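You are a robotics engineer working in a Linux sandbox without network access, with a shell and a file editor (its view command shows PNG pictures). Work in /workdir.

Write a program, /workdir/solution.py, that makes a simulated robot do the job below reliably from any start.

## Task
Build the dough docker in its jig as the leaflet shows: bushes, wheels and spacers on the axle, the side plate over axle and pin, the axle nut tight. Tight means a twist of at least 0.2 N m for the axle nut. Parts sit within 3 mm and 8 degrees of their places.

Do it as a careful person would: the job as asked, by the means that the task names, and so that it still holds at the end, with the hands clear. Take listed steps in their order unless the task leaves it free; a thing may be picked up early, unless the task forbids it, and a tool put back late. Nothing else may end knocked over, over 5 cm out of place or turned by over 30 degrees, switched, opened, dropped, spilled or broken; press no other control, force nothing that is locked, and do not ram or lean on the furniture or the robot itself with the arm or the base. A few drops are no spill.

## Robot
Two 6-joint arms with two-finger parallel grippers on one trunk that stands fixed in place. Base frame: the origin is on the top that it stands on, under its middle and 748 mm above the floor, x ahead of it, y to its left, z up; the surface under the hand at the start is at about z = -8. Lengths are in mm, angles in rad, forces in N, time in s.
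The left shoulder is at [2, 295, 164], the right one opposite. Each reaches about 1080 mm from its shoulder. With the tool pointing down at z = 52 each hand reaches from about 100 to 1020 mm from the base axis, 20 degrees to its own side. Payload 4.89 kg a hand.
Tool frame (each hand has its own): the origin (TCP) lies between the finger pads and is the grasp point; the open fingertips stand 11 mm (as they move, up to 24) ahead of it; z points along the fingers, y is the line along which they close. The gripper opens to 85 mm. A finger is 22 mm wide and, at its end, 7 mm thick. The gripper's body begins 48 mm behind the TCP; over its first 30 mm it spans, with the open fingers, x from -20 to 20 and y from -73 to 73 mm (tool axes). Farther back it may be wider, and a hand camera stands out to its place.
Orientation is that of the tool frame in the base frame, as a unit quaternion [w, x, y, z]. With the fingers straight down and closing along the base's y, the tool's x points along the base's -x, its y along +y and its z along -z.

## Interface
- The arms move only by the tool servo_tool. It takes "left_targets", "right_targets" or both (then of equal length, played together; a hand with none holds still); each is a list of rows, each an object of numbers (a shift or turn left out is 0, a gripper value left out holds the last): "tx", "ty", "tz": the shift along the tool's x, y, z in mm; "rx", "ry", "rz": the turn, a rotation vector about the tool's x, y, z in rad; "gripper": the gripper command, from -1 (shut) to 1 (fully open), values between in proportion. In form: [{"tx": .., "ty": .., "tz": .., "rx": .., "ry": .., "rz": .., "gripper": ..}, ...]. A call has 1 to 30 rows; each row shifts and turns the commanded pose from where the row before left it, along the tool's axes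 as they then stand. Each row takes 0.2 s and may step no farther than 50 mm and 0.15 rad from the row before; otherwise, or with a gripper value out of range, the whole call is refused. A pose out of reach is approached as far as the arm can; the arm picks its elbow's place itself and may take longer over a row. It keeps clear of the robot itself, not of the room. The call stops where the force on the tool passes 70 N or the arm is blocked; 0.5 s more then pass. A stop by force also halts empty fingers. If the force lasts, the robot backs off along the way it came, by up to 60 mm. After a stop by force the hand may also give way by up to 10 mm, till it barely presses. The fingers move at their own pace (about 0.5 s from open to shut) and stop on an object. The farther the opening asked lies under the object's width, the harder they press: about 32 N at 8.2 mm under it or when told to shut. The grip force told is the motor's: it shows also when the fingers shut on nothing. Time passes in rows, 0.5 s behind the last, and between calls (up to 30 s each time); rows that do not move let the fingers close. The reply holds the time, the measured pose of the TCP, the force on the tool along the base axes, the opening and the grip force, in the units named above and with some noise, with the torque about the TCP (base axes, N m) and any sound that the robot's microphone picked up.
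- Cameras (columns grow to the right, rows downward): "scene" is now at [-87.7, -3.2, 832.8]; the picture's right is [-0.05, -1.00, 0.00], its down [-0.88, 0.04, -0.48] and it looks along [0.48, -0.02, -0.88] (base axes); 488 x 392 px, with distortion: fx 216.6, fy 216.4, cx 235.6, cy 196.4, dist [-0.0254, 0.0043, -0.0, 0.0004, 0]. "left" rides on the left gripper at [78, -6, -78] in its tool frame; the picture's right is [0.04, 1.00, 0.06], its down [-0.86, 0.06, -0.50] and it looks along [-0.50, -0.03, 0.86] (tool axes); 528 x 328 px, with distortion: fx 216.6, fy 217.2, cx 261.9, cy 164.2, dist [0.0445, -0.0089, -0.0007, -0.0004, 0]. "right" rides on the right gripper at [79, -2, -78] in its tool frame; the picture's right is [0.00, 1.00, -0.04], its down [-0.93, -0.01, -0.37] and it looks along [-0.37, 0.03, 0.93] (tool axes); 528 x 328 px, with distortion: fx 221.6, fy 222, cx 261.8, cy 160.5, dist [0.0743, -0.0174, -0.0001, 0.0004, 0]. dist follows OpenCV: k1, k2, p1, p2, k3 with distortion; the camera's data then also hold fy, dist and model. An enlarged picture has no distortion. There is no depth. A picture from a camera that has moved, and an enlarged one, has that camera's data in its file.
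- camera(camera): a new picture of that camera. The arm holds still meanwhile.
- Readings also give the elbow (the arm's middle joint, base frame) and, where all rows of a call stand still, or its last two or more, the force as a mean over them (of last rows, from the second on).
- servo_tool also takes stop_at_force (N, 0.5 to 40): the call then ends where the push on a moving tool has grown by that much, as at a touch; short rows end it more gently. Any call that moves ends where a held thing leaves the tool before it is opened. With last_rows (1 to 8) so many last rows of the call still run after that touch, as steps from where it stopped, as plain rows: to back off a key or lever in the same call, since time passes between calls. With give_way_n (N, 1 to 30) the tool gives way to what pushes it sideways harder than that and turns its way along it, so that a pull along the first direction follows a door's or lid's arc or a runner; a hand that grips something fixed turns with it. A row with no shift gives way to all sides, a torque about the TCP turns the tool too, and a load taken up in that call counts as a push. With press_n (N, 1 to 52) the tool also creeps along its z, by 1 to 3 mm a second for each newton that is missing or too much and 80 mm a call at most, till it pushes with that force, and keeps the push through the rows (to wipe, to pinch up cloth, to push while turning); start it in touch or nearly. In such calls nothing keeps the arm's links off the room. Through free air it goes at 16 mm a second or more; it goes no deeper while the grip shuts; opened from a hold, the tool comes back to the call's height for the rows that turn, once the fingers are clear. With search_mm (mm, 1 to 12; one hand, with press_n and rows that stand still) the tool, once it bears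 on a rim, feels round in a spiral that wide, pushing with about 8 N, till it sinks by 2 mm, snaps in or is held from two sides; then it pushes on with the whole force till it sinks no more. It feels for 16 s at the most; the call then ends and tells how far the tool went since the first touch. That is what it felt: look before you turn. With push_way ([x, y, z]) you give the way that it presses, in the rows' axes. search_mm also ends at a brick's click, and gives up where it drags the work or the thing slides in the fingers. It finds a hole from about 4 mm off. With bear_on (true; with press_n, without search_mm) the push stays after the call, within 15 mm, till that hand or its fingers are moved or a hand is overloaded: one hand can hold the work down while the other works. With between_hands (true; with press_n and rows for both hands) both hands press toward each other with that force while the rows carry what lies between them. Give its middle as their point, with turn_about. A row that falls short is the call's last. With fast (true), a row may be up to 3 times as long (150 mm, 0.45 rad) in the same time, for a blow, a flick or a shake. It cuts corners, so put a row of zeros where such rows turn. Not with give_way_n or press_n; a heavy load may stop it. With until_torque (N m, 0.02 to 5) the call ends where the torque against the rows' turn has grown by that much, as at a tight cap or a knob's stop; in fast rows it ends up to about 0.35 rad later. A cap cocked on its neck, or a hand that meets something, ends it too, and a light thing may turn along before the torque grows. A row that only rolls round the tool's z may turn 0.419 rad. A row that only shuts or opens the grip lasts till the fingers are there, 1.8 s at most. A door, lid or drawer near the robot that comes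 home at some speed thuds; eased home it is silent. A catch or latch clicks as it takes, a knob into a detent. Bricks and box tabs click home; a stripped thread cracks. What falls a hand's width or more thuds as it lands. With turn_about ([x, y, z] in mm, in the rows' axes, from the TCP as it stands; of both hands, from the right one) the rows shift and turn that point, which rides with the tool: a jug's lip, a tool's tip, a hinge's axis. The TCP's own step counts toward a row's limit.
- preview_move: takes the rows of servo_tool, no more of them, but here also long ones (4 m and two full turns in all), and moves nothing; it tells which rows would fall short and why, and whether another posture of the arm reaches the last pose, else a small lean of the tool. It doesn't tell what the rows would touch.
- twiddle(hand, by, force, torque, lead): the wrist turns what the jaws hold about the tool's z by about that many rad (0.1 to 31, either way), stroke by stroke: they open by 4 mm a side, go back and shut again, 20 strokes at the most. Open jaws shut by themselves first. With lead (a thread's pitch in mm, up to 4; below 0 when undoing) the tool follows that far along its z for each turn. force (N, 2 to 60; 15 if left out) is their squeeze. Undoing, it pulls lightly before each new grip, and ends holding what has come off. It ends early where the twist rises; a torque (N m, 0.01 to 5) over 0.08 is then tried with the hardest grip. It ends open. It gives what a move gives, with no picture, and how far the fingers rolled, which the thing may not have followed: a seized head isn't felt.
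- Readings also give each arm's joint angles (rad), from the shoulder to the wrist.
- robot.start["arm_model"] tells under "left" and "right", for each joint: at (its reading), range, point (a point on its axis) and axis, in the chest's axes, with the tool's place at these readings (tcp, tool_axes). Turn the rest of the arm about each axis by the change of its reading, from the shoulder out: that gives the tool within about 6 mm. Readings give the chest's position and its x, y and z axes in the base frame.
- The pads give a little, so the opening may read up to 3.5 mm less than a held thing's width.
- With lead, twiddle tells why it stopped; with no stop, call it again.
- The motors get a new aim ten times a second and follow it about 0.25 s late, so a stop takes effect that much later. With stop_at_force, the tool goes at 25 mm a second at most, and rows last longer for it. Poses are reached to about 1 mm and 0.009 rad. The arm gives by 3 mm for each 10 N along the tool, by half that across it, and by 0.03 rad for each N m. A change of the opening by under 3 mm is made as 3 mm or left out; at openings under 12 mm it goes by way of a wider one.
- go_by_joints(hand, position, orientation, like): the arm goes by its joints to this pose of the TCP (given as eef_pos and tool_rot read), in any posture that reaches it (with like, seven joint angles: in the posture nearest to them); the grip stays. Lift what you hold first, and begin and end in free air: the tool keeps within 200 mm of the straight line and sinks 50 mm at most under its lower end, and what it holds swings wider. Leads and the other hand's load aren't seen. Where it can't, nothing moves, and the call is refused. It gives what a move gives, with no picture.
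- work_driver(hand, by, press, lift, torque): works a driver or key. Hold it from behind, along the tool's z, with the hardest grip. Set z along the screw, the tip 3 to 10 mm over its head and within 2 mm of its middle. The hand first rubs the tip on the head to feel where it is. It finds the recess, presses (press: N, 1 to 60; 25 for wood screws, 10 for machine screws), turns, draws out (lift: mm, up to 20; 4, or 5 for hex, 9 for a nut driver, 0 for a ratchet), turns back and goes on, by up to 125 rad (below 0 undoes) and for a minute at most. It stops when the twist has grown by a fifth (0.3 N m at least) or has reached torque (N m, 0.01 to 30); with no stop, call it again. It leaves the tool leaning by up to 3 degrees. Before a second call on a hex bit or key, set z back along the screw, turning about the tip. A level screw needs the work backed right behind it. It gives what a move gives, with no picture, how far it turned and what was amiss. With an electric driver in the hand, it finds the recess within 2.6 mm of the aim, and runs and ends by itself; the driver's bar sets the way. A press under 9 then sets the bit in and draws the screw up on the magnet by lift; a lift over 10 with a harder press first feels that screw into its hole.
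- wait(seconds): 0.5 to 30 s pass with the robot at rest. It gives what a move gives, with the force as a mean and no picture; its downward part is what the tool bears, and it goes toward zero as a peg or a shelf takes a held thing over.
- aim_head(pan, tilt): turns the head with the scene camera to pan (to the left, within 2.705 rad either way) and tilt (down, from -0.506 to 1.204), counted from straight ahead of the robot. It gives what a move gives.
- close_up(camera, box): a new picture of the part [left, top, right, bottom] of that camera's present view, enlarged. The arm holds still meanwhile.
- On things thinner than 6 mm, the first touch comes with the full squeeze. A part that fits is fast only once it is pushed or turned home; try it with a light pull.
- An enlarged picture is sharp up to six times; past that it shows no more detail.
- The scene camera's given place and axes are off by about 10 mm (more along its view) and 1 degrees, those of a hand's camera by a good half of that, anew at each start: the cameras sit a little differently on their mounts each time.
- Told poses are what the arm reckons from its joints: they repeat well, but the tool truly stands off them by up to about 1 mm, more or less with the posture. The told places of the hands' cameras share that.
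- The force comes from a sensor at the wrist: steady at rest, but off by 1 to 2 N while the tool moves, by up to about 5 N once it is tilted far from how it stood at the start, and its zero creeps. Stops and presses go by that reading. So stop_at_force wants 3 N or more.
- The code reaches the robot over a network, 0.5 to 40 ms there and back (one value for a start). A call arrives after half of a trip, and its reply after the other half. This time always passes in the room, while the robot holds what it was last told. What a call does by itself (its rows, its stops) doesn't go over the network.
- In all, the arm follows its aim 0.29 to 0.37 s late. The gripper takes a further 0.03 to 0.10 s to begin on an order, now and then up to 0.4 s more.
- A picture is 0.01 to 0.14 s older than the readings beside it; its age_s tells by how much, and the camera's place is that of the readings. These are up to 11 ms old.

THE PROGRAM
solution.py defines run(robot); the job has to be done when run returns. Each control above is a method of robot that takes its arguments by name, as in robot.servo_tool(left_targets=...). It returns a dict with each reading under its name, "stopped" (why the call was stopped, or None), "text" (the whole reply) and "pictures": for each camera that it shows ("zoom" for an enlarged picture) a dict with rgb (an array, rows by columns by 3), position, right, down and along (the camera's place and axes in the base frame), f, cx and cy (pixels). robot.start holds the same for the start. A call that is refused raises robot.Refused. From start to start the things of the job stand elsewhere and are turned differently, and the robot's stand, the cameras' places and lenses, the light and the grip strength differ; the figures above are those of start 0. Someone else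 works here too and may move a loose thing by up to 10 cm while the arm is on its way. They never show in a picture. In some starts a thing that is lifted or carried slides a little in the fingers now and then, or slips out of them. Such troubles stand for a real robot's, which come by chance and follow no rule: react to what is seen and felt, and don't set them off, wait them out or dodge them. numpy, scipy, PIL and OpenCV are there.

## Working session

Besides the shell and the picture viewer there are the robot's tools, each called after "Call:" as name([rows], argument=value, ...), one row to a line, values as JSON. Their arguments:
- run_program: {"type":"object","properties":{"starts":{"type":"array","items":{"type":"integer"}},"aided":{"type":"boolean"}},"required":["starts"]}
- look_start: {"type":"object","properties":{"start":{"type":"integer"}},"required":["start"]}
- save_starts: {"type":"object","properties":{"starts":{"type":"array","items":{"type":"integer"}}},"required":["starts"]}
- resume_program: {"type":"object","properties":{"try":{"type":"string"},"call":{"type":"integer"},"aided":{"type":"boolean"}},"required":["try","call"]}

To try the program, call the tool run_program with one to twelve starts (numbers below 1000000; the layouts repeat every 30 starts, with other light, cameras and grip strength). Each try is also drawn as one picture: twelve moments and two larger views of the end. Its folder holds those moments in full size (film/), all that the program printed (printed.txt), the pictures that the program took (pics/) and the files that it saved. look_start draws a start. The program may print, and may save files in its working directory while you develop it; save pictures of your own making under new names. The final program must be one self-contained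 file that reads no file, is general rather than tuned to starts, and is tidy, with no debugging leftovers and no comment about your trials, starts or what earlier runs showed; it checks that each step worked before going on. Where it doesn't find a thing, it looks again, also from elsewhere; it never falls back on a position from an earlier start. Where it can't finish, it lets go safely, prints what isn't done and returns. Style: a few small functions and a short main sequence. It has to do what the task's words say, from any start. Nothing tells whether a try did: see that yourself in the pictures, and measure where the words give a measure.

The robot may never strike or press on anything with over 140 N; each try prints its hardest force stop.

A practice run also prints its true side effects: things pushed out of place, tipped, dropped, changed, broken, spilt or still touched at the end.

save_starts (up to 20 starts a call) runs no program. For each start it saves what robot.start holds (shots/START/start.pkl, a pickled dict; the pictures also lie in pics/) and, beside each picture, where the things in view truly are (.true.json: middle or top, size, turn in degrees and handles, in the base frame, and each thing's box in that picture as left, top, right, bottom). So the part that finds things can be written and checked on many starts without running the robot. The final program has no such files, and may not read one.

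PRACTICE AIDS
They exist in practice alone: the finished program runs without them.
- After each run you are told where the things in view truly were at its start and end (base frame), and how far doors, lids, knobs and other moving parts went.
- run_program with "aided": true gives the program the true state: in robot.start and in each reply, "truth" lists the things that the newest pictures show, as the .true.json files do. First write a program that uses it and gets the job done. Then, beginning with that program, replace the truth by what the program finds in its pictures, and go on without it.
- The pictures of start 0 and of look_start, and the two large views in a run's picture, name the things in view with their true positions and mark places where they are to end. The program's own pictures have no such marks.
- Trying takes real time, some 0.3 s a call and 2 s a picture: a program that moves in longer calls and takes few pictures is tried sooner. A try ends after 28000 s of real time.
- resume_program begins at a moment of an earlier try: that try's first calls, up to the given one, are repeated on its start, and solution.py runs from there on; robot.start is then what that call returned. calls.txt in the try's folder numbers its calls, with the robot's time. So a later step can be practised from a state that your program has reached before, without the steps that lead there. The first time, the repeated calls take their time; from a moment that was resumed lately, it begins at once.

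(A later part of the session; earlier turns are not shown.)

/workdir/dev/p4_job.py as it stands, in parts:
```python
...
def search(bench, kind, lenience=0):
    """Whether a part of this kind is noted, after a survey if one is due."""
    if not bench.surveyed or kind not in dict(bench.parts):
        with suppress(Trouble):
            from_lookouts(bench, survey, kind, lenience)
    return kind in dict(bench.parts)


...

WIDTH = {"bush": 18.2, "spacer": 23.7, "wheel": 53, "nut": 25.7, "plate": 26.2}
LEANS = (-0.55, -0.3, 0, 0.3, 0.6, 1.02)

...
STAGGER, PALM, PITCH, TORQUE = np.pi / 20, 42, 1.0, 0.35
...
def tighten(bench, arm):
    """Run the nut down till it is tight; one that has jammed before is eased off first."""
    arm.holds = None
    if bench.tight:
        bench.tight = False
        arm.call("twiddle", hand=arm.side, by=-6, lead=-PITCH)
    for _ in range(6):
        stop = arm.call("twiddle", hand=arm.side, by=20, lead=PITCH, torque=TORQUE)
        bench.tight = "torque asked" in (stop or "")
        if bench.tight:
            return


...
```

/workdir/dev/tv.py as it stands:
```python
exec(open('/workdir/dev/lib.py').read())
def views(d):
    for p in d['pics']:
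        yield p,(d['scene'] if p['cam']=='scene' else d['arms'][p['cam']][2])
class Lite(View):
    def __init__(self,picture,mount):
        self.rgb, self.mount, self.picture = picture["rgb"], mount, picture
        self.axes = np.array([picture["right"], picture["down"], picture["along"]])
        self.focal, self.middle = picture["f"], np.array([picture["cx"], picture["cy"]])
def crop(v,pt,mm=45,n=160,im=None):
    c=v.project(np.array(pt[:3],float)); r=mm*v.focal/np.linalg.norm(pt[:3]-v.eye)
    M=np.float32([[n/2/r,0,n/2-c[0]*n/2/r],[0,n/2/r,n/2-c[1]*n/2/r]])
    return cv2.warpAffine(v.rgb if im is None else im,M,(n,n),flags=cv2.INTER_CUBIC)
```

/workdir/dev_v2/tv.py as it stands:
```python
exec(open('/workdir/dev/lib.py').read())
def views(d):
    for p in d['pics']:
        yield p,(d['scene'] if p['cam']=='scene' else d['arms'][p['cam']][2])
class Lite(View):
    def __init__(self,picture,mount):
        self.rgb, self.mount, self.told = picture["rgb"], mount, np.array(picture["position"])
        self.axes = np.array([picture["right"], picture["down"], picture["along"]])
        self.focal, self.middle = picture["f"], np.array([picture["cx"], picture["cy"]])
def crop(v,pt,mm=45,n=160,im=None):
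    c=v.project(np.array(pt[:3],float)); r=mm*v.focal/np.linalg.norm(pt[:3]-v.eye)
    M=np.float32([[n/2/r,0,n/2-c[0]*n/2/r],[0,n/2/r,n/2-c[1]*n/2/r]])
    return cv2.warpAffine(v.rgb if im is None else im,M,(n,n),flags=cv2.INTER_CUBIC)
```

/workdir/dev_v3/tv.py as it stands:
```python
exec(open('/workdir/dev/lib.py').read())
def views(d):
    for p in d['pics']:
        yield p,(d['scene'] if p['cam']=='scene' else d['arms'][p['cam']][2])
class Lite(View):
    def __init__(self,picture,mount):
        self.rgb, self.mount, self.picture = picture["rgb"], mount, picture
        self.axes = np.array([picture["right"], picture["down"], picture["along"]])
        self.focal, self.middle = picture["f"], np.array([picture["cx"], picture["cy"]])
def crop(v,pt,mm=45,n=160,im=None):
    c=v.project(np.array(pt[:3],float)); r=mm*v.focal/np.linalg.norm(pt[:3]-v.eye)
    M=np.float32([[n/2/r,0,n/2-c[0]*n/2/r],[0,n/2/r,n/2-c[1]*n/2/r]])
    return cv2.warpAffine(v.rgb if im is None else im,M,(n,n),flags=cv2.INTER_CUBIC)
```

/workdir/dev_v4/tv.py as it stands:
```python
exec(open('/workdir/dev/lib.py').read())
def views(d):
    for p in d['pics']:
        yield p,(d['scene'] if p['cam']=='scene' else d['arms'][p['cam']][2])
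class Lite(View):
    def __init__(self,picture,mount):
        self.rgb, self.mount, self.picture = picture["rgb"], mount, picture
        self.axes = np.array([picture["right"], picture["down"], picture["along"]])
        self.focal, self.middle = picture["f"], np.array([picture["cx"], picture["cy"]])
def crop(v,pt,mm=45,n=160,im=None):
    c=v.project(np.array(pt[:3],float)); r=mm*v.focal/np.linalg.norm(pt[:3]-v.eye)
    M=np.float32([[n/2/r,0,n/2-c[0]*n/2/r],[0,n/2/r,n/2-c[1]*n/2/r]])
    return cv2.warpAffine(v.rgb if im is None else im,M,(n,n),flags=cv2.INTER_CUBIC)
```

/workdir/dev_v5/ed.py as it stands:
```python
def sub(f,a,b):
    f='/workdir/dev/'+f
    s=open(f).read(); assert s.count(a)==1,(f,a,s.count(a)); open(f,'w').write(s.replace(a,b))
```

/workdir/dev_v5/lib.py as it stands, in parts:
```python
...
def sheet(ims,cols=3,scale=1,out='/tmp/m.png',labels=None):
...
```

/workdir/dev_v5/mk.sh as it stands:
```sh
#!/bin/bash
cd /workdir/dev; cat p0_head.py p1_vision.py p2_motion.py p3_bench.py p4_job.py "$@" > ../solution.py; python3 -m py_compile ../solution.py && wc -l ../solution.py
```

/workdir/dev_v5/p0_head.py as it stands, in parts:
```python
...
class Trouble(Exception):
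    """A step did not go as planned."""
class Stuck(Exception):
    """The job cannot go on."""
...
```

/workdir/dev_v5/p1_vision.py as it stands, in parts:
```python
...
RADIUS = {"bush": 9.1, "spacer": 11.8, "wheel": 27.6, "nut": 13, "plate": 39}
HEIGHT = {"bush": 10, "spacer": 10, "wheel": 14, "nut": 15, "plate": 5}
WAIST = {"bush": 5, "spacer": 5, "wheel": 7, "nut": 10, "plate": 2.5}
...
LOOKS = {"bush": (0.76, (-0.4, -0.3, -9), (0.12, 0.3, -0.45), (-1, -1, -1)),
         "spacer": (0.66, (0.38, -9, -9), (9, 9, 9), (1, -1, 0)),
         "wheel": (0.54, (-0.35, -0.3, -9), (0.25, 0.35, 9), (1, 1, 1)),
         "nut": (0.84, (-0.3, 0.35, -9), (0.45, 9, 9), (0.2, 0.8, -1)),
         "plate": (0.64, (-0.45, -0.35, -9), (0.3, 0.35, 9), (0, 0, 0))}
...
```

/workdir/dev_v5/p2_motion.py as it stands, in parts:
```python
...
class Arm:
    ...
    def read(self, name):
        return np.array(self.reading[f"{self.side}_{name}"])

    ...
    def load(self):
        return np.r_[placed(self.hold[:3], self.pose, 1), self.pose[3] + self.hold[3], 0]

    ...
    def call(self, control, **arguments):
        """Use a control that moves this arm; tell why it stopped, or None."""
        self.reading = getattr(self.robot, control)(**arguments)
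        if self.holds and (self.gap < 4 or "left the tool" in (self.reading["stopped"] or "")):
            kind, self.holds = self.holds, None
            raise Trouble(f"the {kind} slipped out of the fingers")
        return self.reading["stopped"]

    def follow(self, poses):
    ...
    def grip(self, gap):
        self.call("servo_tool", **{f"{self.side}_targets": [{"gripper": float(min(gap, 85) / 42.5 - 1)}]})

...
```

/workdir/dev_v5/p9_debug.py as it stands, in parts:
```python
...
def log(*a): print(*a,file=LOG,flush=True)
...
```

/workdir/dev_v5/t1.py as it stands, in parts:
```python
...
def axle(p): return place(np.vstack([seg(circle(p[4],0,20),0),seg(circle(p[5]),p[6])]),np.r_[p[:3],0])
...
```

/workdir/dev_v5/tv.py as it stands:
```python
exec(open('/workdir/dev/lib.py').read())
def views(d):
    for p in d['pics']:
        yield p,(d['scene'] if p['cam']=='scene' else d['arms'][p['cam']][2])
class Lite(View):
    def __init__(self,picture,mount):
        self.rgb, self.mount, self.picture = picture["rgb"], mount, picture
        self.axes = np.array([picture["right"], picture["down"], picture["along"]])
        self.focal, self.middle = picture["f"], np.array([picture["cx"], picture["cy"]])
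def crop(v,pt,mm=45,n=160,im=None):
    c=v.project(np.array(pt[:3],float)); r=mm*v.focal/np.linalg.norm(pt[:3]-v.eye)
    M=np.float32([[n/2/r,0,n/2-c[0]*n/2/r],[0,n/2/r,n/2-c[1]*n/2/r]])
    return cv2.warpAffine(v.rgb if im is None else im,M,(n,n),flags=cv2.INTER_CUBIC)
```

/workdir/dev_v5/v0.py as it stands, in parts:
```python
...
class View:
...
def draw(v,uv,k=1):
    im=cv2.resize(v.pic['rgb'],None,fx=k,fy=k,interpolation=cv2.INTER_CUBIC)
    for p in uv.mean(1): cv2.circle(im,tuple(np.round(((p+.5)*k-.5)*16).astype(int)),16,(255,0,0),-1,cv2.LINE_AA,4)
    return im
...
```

```bash
cd /workdir; cat > dev/held.py <<'E'
exec(open('/workdir/dev/tv.py').read())
import re,collections
R=[]
for f in sorted(glob.glob('/workdir/runs/02[3-9]*/log.txt')+glob.glob('/workdir/runs/03*/log.txt')):
    L=[l for l in open(f) if 'preview' not in l]
    for i,l in enumerate(L):
        if l.startswith('> line_up'):
            g0=[re.search(r'gap ([\d.]+) ([\d.]+)',x) for x in L[i-3:i]]; g0=[g for g in g0 if g][-1]
            j=i+1; G=[]; ev=None; kind=None
            while not L[j].startswith(('< line_up','!  line_up')):
                m=re.search(r'gap ([\d.]+) ([\d.]+)',L[j])
                if m: G.append((float(m[1]),float(m[2])))
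                m=re.search(r'SIGHT (\d+) (\w+) .*-> (\[.*\]) ev ([\d.]+)',L[j])
                if m: call,kind,off,ev=int(m[1]),m[2],m[3],float(m[4])
                j+=1
            ok=L[j][0]=='<'; G2=[]
            if ok:
                j+=2
                while not L[j].startswith(('< lower','!  lower')):
                    m=re.search(r'gap ([\d.]+) ([\d.]+)',L[j])
                    if m: G2.append(float(m[1]))
                    j+=1
            if kind: R.append(dict(run=f.split('/')[-2],call=call,kind=kind,ev=ev,off=off,ok=ok,dg=round(G[-1][0]-float(g0[1]),1),df=round(G[-1][1]-float(g0[2]),1),low=[round(g-float(g0[1]),1) for g in G2]))
pickle.dump(R,open('/tmp/held.pkl','wb'))
for k in LOOKS:
    r=[x for x in R if x['kind']==k and x['ok']]
    print(k,len(r),'ev pct',np.percentile([x['ev'] for x in r],[0,1,5,25,50]),'dg',sorted(collections.Counter(x['dg'] for x in r).items()),'low',sorted(collections.Counter(x['low'][-1] for x in r).items()),'n',sorted(collections.Counter(len(x['low']) for x in r).items()))
for x in R:
    if (x['ok'] and (x['ev']<0.5 or abs(x['dg'])>0.5 or len(x['low'])>1 or abs(x['df'])>3.5 or abs(x['low'][-1])>.9)) or not x['ok']: print(*x.values())
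E
python3 dev/held.py; python3 - <<'E'
exec(open('/workdir/dev/tv.py').read())
d=pickle.load(open('/workdir/runs/033_start4231/dbg.pkl','rb'))
ims=[];lab=[]
for s in d['sights']:
    if s['holds']=='wheel':
        v=View(d['pics'][s['n']],s['mount']); im=v.rgb.copy(); ims.append(im); lab.append(s['call'])
        if s['call']==219: im=v.rgb.copy(); draw(im,v,'wheel',s['found'],s['scale']); ims.append(im); lab.append('')
sheet(ims,2,1,labels=lab)
E
```

```text
bush 103 ev pct [0.62 0.64 0.7  0.78 0.82] dg [(-0.5, 2), (-0.4, 2), (-0.2, 1), (0.0, 98)] low [(-0.5, 2), (-0.4, 2), (-0.2, 1), (0.0, 98)] n [(1, 102), (2, 1)]
spacer 208 ev pct [0.65 0.68 0.74 0.83 0.87] dg [(-0.8, 4), (-0.5, 1), (-0.4, 5), (-0.3, 2), (0.0, 196)] low [(-0.8, 4), (-0.5, 1), (-0.4, 7), (-0.3, 2), (0.0, 194)] n [(1, 206), (2, 2)]
wheel 264 ev pct [0.38 0.39 0.46 0.52 0.56] dg [(-0.8, 1), (0.0, 263)] low [(-27.6, 1), (-0.2, 1), (0.0, 262)] n [(1, 224), (2, 24), (3, 12), (5, 4)]
nut 50 ev pct [0.73 0.75 0.78 0.86 0.92] dg [(-0.6, 1), (-0.4, 1), (-0.3, 1), (0.0, 47)] low [(-0.6, 2), (-0.4, 6), (-0.3, 3), (0.0, 39)] n [(1, 49), (3, 1)]
plate 50 ev pct [0.41 0.45 0.56 0.71 0.76] dg [(-0.8, 1), (-0.4, 1), (0.0, 48)] low [(-0.4, 2), (-0.2, 1), (0.0, 47)] n [(1, 49), (5, 1)]
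023_start61 207 wheel 0.49 [-1.1 0.2 0.0 0.54 0.00] True 0.0 -0.4 [0.0, 0.0, 0.0, 0.0, 0.0]
023_start64 138 spacer 0.87 [2.0 -0.4 0.0 0.00 0.00] False 0.0 -0.1 []
023_start64 247 spacer 0.89 [1.3 0.1 0.0 0.00 0.00] True -0.8 0.2 [-0.8]
023_start64 301 wheel 0.64 [0.2 -0.2 0.0 0.58 0.00] True 0.0 -0.4 [0.0, 0.0, 0.0]
023_start66 222 wheel 0.62 [-0.4 0.0 0.0 0.22 0.00] True 0.0 -0.2 [0.0, 0.0]
023_start66 409 wheel 0.66 [-0.1 0.0 0.0 0.23 0.00] True 0.0 -0.1 [0.0, 0.0]
024_start12 158 wheel 0.42 [1.9 0.5 0.0 0.41 0.00] True 0.0 -0.3 [0.0, 0.0, 0.0, 0.0, 0.0]
024_start12 207 wheel 0.44 [2.2 0.8 0.0 0.14 0.00] False 0.0 -0.2 []
024_start12 285 wheel 0.38 [2.5 1.5 0.0 0.46 0.00] False 0.0 -0.5 []
024_start12 513 wheel 0.5 [2.4 0.6 0.0 0.08 0.00] False 0.0 0.1 []
024_start13 205 wheel 0.47 [-0.5 0.2 0.0 0.21 0.00] True 0.0 -0.3 [0.0]
024_start13 267 wheel 0.48 [-0.0 -0.2 0.0 0.53 0.00] True 0.0 -0.6 [0.0]
024_start14 192 wheel 0.53 [-0.1 -0.3 0.0 0.34 0.00] True 0.0 -0.6 [0.0, 0.0]
024_start15 308 wheel 0.47 [-0.5 -0.3 0.0 0.05 0.00] True 0.0 -0.2 [0.0]
024_start16 163 wheel 0.46 [-0.3 -0.1 0.0 0.38 0.00] True 0.0 0.7 [0.0, 0.0, 0.0]
024_start16 253 wheel 0.45 [-0.4 -0.4 0.0 0.38 0.00] True 0.0 0.4 [0.0]
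024_start95 240 wheel 0.41 [2.2 0.1 0.0 0.48 0.00] False 0.0 -1.1 []
024_start95 276 wheel 0.48 [1.9 -0.5 0.0 0.41 0.00] True 0.0 -1.0 [0.0, 0.0, 0.0]
024_start95 364 wheel 0.59 [-0.1 -0.2 0.0 0.12 0.00] True 0.0 0.1 [0.0, 0.0, 0.0]
024_start97 113 wheel 0.44 [-0.8 0.5 0.0 0.59 0.00] True 0.0 -0.1 [0.0, 0.0]
024_start97 138 spacer 0.87 [0.6 0.2 0.0 0.00 0.00] True -0.8 -0.6 [-0.8]
024_start97 203 wheel 0.48 [-0.2 0.3 0.0 0.58 0.00] True 0.0 0.6 [0.0, 0.0, 0.0]
024_start97 433 spacer 0.88 [0.2 0.0 0.0 0.00 0.00] True -0.8 0.0 [-0.8]
024_start97 472 wheel 0.42 [2.4 -0.4 0.0 0.56 0.00] False -0.5 -1.0 []
024_start97 509 wheel 0.54 [-0.3 0.5 0.0 0.58 0.00] True 0.0 0.4 [0.0, 0.0, 0.0]
024_start97 559 plate 0.41 [-1.1 -0.1 0.0 0.10 0.00] True 0.0 0.2 [0.0, 0.0, 0.0, 0.0, -0.2]
024_start98 113 wheel 0.41 [0.5 0.0 0.0 0.52 0.00] True 0.0 0.4 [0.0]
024_start98 249 wheel 0.62 [-0.2 0.3 0.0 0.23 0.00] True 0.0 -0.3 [0.0, 0.0]
027_start16 119 wheel 0.41 [2.1 -0.3 0.0 0.03 0.00] False 0.0 -1.6 []
027_start16 191 wheel 0.63 [-0.5 -0.2 0.0 0.39 0.00] True 0.0 1.0 [0.0, 0.0]
027_start16 273 wheel 0.48 [-0.2 0.1 0.0 0.07 0.00] True 0.0 -0.4 [0.0]
027_start16 327 wheel 0.38 [1.4 0.5 0.0 0.39 0.00] True 0.0 -0.3 [0.0, 0.0]
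027_start99 431 wheel 0.41 [-0.8 0.1 0.0 0.30 0.00] True 0.0 0.4 [-0.2, -0.2, -0.2, -0.2, -0.2]
028_start18 212 wheel 0.59 [-0.2 -0.2 0.0 0.01 0.00] True 0.0 0.1 [0.0, 0.0]
028_start18 281 wheel 0.71 [-0.0 -0.3 0.0 0.33 0.00] True 0.0 0.5 [0.0, 0.0]
028_start18 507 wheel 0.61 [-0.8 0.1 0.0 0.01 0.00] True 0.0 0.2 [0.0, 0.0, 0.0]
028_start20 371 wheel 0.5 [-0.1 0.1 0.0 0.01 0.00] True 0.0 -0.1 [0.0, 0.0]
028_start21 143 spacer 0.87 [0.2 -0.0 0.0 0.00 0.00] True -0.8 -1.4 [-0.8]
028_start21 168 wheel 0.65 [-0.3 -0.4 0.0 0.06 0.00] True 0.0 -0.2 [0.0, 0.0]
028_start21 287 wheel 0.65 [0.1 -0.4 0.0 0.06 0.00] True 0.0 -0.2 [0.0, 0.0]
028_start21 423 wheel 0.49 [1.5 -0.6 0.0 0.37 0.00] True 0.0 -0.4 [0.0]
028_start23 119 wheel 0.55 [0.6 0.1 0.0 0.49 0.00] True 0.0 -0.3 [0.0, 0.0]
028_start24 256 wheel 0.47 [-0.1 0.3 0.0 0.26 0.00] True 0.0 0.1 [0.0]
028_start24 399 wheel 0.47 [-0.6 0.3 0.0 0.26 0.00] True 0.0 -0.4 [0.0]
028_start26 144 spacer 0.79 [-0.6 0.0 0.0 0.00 0.00] True 0.0 0.3 [0.0, 0.0]
028_start27 118 wheel 0.52 [-0.5 0.2 0.0 0.22 0.00] True 0.0 -0.7 [0.0, 0.0]
028_start28 280 wheel 0.71 [-0.2 -0.1 0.0 0.25 0.00] True 0.0 0.7 [0.0, 0.0]
028_start28 504 nut 0.73 [-1.7 0.0 0.0 0.00 0.00] True -0.3 0.5 [-0.3, -0.3, -0.3]
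028_start29 121 wheel 0.53 [-0.1 -0.5 0.0 0.02 0.00] True 0.0 -0.1 [0.0, 0.0]
028_start29 561 plate 0.57 [-0.3 -0.8 0.0 0.17 0.00] True -0.8 -2.0 [-0.4]
032_start19 256 wheel 0.39 [2.7 0.2 0.0 0.34 0.00] False -0.3 -0.6 []
032_start19 451 wheel 0.37 [3.5 0.1 0.0 0.07 0.00] False 0.0 -0.3 []
032_start22 154 wheel 0.6 [-0.1 0.0 0.0 0.27 0.00] True 0.0 0.0 [0.0, 0.0, 0.0]
032_start46 221 wheel 0.45 [-0.5 0.4 0.0 0.10 0.00] True 0.0 -0.1 [0.0]
032_start47 153 wheel 0.4 [0.1 -0.1 0.0 0.24 0.00] True 0.0 -0.4 [0.0]
032_start47 207 wheel 0.46 [-0.2 -0.3 0.0 0.55 0.00] True 0.0 -0.1 [0.0]
032_start47 282 wheel 0.42 [3.0 -1.8 0.0 0.25 0.00] False -0.4 -0.9 []
032_start47 308 wheel 0.38 [0.3 -0.3 0.0 0.25 0.00] True 0.0 0.5 [0.0]
032_start47 449 wheel 0.47 [0.1 -0.2 0.0 0.56 0.00] True 0.0 -0.5 [0.0]
032_start47 547 wheel 0.38 [1.1 -0.7 0.0 0.24 0.00] True 0.0 -0.2 [0.0]
032_start50 216 wheel 0.53 [2.0 -0.1 0.0 0.02 0.00] False -0.7 -0.2 []
032_start53 201 wheel 0.39 [2.0 0.4 0.0 0.16 0.00] False 0.0 -0.4 []
032_start53 418 wheel 0.48 [-0.1 0.1 0.0 0.17 0.00] True 0.0 0.4 [0.0]
032_start53 803 wheel 0.49 [0.0 0.3 0.0 0.50 0.00] True 0.0 -0.2 [0.0]
032_start57 213 wheel 0.53 [-0.6 0.2 0.0 0.24 0.00] True 0.0 -0.1 [0.0, 0.0]
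033_start10897 118 wheel 0.53 [-0.4 0.4 0.0 0.57 0.00] True 0.0 0.2 [0.0, 0.0]
033_start10897 199 wheel 0.47 [0.5 -0.2 0.0 0.25 0.00] True 0.0 0.2 [0.0]
033_start10897 251 wheel 0.52 [-0.7 0.2 0.0 0.57 0.00] True 0.0 0.3 [0.0, 0.0]
033_start10897 472 wheel 0.47 [-0.6 0.1 0.0 0.57 0.00] True 0.0 0.6 [0.0]
033_start11918 216 wheel 0.46 [-0.1 0.1 0.0 0.55 0.00] True 0.0 0.8 [0.0]
033_start11918 267 wheel 0.57 [-0.4 0.2 0.0 0.22 0.00] True 0.0 0.3 [0.0, 0.0]
033_start11918 336 wheel 0.47 [0.1 -0.3 0.0 0.54 0.00] True 0.0 -0.2 [0.0]
033_start12939 119 wheel 0.49 [-0.3 -0.1 0.0 0.29 0.00] True 0.0 -0.5 [0.0, 0.0, 0.0]
033_start12939 171 wheel 0.58 [-0.3 -0.3 0.0 -0.01 0.00] True 0.0 -0.3 [0.0, 0.0, 0.0]
033_start12939 219 wheel 0.44 [1.3 -0.3 0.0 0.30 0.00] True 0.0 -0.6 [0.0]
033_start12939 417 wheel 0.48 [-0.4 0.1 0.0 0.30 0.00] True 0.0 -0.3 [0.0, 0.0]
033_start13960 220 wheel 0.6 [-0.3 -0.2 0.0 0.02 0.00] True 0.0 0.1 [0.0, 0.0]
033_start14981 462 nut 0.87 [-0.6 0.2 0.0 0.00 0.00] True -0.6 -0.8 [-0.6]
033_start4231 219 wheel 0.39 [1.1 -0.2 0.0 0.55 0.00] True -0.8 -5.3 [-22.0, -27.6, -27.6, -28.0, -27.6]
033_start5342 141 spacer 0.8 [0.5 0.4 0.0 0.00 0.00] True 0.0 0.1 [0.0, 0.0]
033_start5342 213 wheel 0.42 [-0.3 -0.1 0.0 0.28 0.00] True 0.0 0.8 [0.0]
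033_start5342 309 wheel 0.46 [-0.4 -0.1 0.0 -0.02 0.00] True 0.0 0.0 [0.0]
033_start5342 381 wheel 0.48 [-1.1 0.4 0.0 0.29 0.00] True 0.0 -0.1 [0.0]
033_start6453 314 wheel 0.62 [-0.2 -0.3 0.0 0.17 0.00] True 0.0 0.0 [0.0, 0.0, 0.0]
033_start6453 418 bush 0.99 [-0.0 -0.2 0.0 0.00 0.00] True 0.0 0.2 [0.0, 0.0]
033_start8675 237 wheel 0.52 [-0.4 -0.0 0.0 0.44 0.00] True 0.0 -0.3 [0.0, 0.0, 0.0]
033_start8675 325 wheel 0.59 [-0.0 -0.3 0.0 0.11 0.00] True 0.0 -0.4 [0.0, 0.0]
033_start9786 151 wheel 0.51 [0.1 0.1 0.0 0.23 0.00] True 0.0 1.3 [0.0, 0.0]
```

View /tmp/m.png

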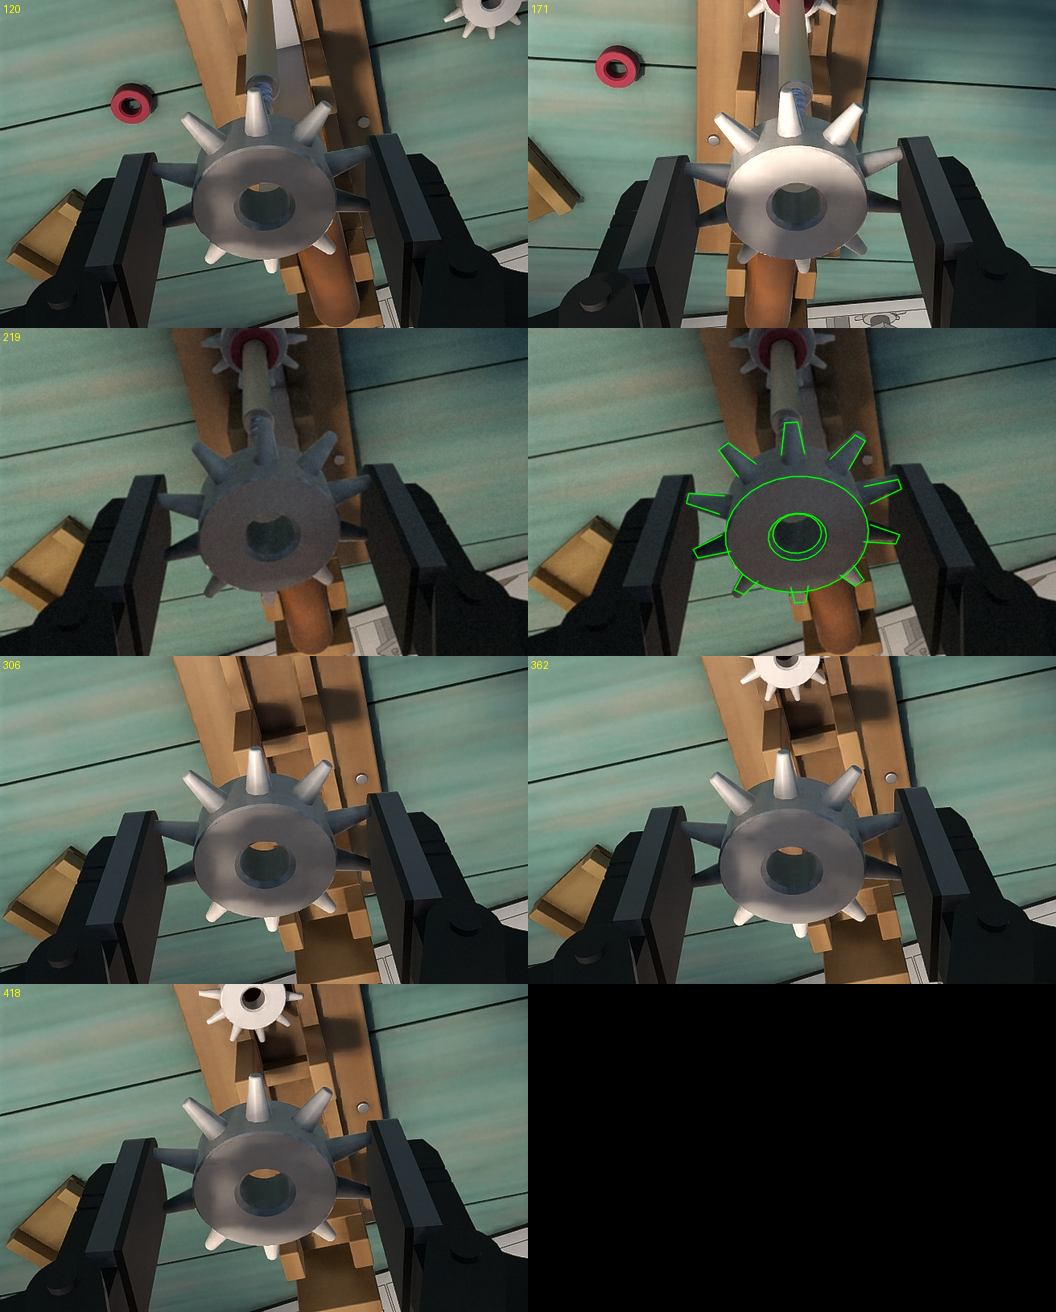

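```bash
cd /workdir; grep -c "def lose" dev/p2_motion.py; cat dev/x_slip.py; for f in runs/02[3-9]*/log.txt runs/03*/log.txt; do grep -v preview $f | grep -m1 -B3 "slipped out" | grep "servo\|twidd\|^!" | cut -c1-150 | sed "s|^|${f:5:14} |" | tail -3; done 2>/dev/null | head -60
```

```text
0


# experiment: resume an earlier try with its calibration, let the held part fall on the way, and recover it
import glob
def adopt(robot):
    pics={c:robot.camera(camera=c)['pictures'][c] for c in ('scene','left','right')}
    robot.start={'arm_model':pickle.load(open('/workdir/shots/0/start.pkl','rb'))['arm_model'],**robot.start,'pictures':pics}
    b=Bench(robot); me=robot.start['pictures']['scene']['position']
    for f in sorted(glob.glob('/workdir/dev/cal/*.pkl')):
        d=pickle.load(open(f,'rb'))
        if np.linalg.norm(np.subtract(d['eye'],me))<1: break
    else: raise SystemExit('no calibration')
    five=lambda p:np.r_[p[:4],0]
    find_table(b); place_lookouts(b)
    b.fixtures.update({k:(five(p),s) for k,(p,s) in d['fix'].items()}); b.scene.mount[:]=d['scene']
    b.scale=d['fix']['jig'][1]; b.table[2]=d['fix']['jig'][0][2]
    for s,a in b.arms.items(): a.frame,a.scale,a.camera.mount[:]=five(d['arms'][s][0]),*d['arms'][s][1:]
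    return b
def _run(robot):
    b=adopt(robot); rng=np.random.default_rng(SEED+int(abs(robot.start['left_eef_pos'][0])*10)); real=line_up; left=[]
    def dropper(bench,arm,goal):
        if not left and QUICK: raise KeyboardInterrupt
        if not left: return real(bench,arm,goal)
        share=left.pop(0)
        if share>=1:
            pose=real(bench,arm,goal); arm.move(raised(arm.pose,(share-1)*100)); arm.holds=None; arm.grip(85); log('DROPPED over the axle'); print('drop',share); raise Trouble('dropped')
        top=arm.unwound(np.r_[goal[:2],arm.frame[2]+215,goal[3],0]); b.go(b.other(arm),b.other(arm).lookouts[0]); b.rise(arm)
        def follow(way):
            i=max(int(share*len(way)),1); rows=arm.rows(way[:min(i+2,30)]); r=rows[arm.side+'_targets']; r[max(len(r)-3,0)]['gripper']=1.0
            arm.holds=None; arm.call('servo_tool',**rows); log('DROPPED at',fmt(way[i])); print('drop',share)
        arm.follow=follow
        try: b.go(arm,top)
        finally: del arm.follow
        raise Trouble('dropped')
    globals()['line_up']=dropper
    for step,drops in PLAN:
        left[:]=drops
        for n in range(1):
            try: build(b,step); print('built',step); break
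            except KeyboardInterrupt: print('recovered'); return
            except Trouble as t:
                print('GAVE UP',t)
                if 'seen' in str(t): return
    b.park()
024_start14/lo    457 servo r t778 3  [363.9, -210.0, 87.9] F [0.2, 0.2, -0.9] gap 0.0 22.0 stopped in row 3 (right hand): the held thing left the tool; the commande
024_start14/lo !  line_up Trouble('the plate slipped out of the fingers')
027_start16/lo    237 servo r t343 4  [349.0, -92.3, 93.8] F [0.4, -0.8, 0.1] gap 0.0 31.1 stopped in row 4 (right hand): the held thing left the tool; the commanded
027_start16/lo !  line_up Trouble('the wheel slipped out of the fingers')
028_start21/lo    493 servo l t809 3  [260.4, 61.0, 93.6] F [-0.2, 0.2, -0.7] gap 25.8 26.5  
028_start21/lo    495 servo l t813 17  [312.9, -110.9, 217.1] F [-0.1, 0.7, -0.3] gap 0.0 22.2 stopped in row 17 (left hand): the held thing left the tool; the comma
028_start21/lo !  line_up Trouble('the plate slipped out of the fingers')
028_start29/lo    489 servo r t751 3  [547.0, -203.3, 85.8] F [1.9, -0.7, -0.1] gap 25.1 19.3  
028_start29/lo    491 servo r t754 16  [360.3, -25.1, 202.8] F [1.1, 0.0, 0.1] gap 0.0 15.6 stopped in row 13 (right hand): the held thing left the tool; the command
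028_start29/lo !  line_up Trouble('the plate slipped out of the fingers')
032_start47/lo    116 servo l t185 4  [301.3, 147.5, 97.1] F [0.1, 0.2, -1.2] gap 51.5 0.4  
032_start47/lo    118 servo l t186 11  [293.0, 133.9, 97.7] F [-0.1, 0.2, -0.5] gap 0.0 29.2 stopped in row 1 (left hand): the held thing left the tool; the commande
032_start47/lo !  line_up Trouble('the wheel slipped out of the fingers')
032_start50/lo    258 servo r t388 3  [373.6, -71.4, 88.7] F [0.8, 0.4, -0.1] gap 23.1 27.5  
032_start50/lo    260 servo r t390 14  [334.1, -40.2, 208.4] F [1.4, 0.0, 0.1] gap 0.0 20.4 stopped in row 9 (right hand): the held thing left the tool; the commande
032_start50/lo !  line_up Trouble('the spacer slipped out of the fingers')
033_start6453/    117 servo l t174 4  [459.0, 141.8, 97.1] F [0.4, -0.6, 0.5] gap 52.1 31.9  
033_start6453/    119 servo l t175 12  [383.2, 60.3, 141.2] F [-0.2, -0.3, 0.3] gap 0.0 19.3 stopped in row 5 (left hand): the held thing left the tool; the commande
033_start6453/ !  line_up Trouble('the wheel slipped out of the fingers')
```

```bash
cd /workdir; python3 - <<'E'
exec(open('dev/ed.py').read())
sub('p4_job.py','''WIDTH = {"bush": 18.2, "spacer": 23.7, "wheel": 53, "nut": 25.7, "plate": 26.2}
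''','')
sub('p1_vision.py','''HEIGHT = {"bush": 10,''','''WIDTH = {"bush": 18.2, "spacer": 23.7, "wheel": 53, "nut": 25.7, "plate": 26.2}
HEIGHT = {"bush": 10,''')
sub('p2_motion.py','''        if self.holds and (self.gap < 4 or "left the tool" in (self.reading["stopped"] or "")):
            kind, self.holds = self.holds, None
            raise Trouble(f"the {kind} slipped out of the fingers")
        return self.reading["stopped"]
''','''        stop = self.reading["stopped"] or ""
        if self.holds and (self.gap < 4 or "left the tool" in stop):
            self.lose()
        if "passed its limit" in stop:
            self.knocks += 1
            if self.knocks > 4:
                raise Stuck(f"the {self.side} hand keeps running into something")
        return stop

    def lose(self):
        """Open the fingers after a slip, since they may have shut on the axle."""
        kind, self.holds = self.holds, None
        self.grip(WIDTH[kind] + 10)
        raise Trouble(f"the {kind} slipped out of the fingers")
''')
sub('p2_motion.py','''tell why it stopped, or None."""''','''tell why it stopped early, if it did."""')
sub('p2_motion.py','''its place against the hand
''','''its place against the hand
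        self.knocks = 0  # how often the force limit has stopped it
''')
sub('p4_job.py','''        stop = arm.call("twiddle", hand=arm.side, by=20, lead=PITCH, torque=TORQUE)
        bench.tight = "torque asked" in (stop or "")
''','''        bench.tight = "torque asked" in arm.call("twiddle", hand=arm.side, by=20, lead=PITCH, torque=TORQUE)
''')
sub('p4_job.py','''        if np.linalg.norm((arm.pose - pose)[:2]) > 7:
''','''        if arm.gap < arm.scale * WIDTH[arm.holds] - 5:
            arm.lose()
        if np.linalg.norm((arm.pose - pose)[:2]) > 7:
''')
sub('p4_job.py','''        if attempt > 1:
''','''        if 1 < attempt < 5:
''')
sub('p4_job.py','''    except (Trouble, robot.Refused) as trouble:
        print(f"The hands''','''    except (Stuck, Trouble, robot.Refused) as trouble:
        print(f"The hands''')
E
dev/mk.sh p9_debug.py; tail -12 runs/033_start11918/log.txt | cut -c1-420
```

```text
1269 ../solution.py
   434 twidd l t790 0 {'hand': 'left', 'by': 20, 'lead': 1.0, 'torque': 0.35} [305.1, -49.3, 177.0] F [0.2, -0.1, 0.1] gap 36.0 0.1  ['fingers rolled: 15.708', 'strokes: 6']
   435 twidd l t826 0 {'hand': 'left', 'by': 20, 'lead': 1.0, 'torque': 0.35} [305.5, -49.1, 176.0] F [0.2, -0.1, -0.6] gap 36.0 0.0 the twist at the wrist rose to the torque asked for ['fingers rolled: 4.259', 'strokes: 4']
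< tighten None cpu 0.2
   436 servo l t828 1  [305.4, -49.1, 176.0] F [0.0, 0.1, -0.7] gap 47.9 0.0  
   437 servo l t829 2  [305.2, -49.4, 211.4] F [-0.9, 0.4, -0.4] gap 47.9 0.1  
> height_on_axle (left,12)
   439 servo l t831 7  [284.3, -49.9, 202.9] F [1.1, 0.1, 0.5] gap 47.9 0.1  
  SIGHT 440 nut [305.0 -49.6 149.1 0.06 0.00] -> [0.1 0.0 0.0 0.00 0.00] ev 1.03 
< height_on_axle 0 cpu 0.1
< build None cpu 2.6
   442 servo l t834 14  [499.5, 399.6, 400.4] F [-0.3, 0.3, 0.5] gap 47.9 0.1  
FIX [384.0 -16.0 -1.1 0.07 0.00] {'back wall': ('[384.0 -16.0 -1.1 0.07 0.00]', 1), 'end wall': ('[384.0 -16.0 -5.0 -1.50 0.00]', 1), 'leaflet': ('[676.0 -53.0 -1.1 0.06 0.00]', np.float64(1.02)), 'jig': ('[304.2 -49.6 -1.1 0.06 0.00]', np.float64(0.957))} [('[305.0 -49.6 -0.8 0.06 0.00]', np.float64(0.9554204794747281), '[4.2 -0.7 -1.3 0.04 0.76 -0.23]'), ('[304.6 -49.5 -1.1 0.06 0.00]', np.float64(0.957123422459704  File "<stdin>", line 25
    sub('p2_motion.py','''tell why it stopped, or None."""''','''tell why it stopped early, if it did."""')
                                                              ^^^^^^^^^^^^^^^^^^^^^^^^^^^^^^^^^^^^^^^^^^^^^
SyntaxError: invalid syntax. Perhaps you forgot a comma?
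```

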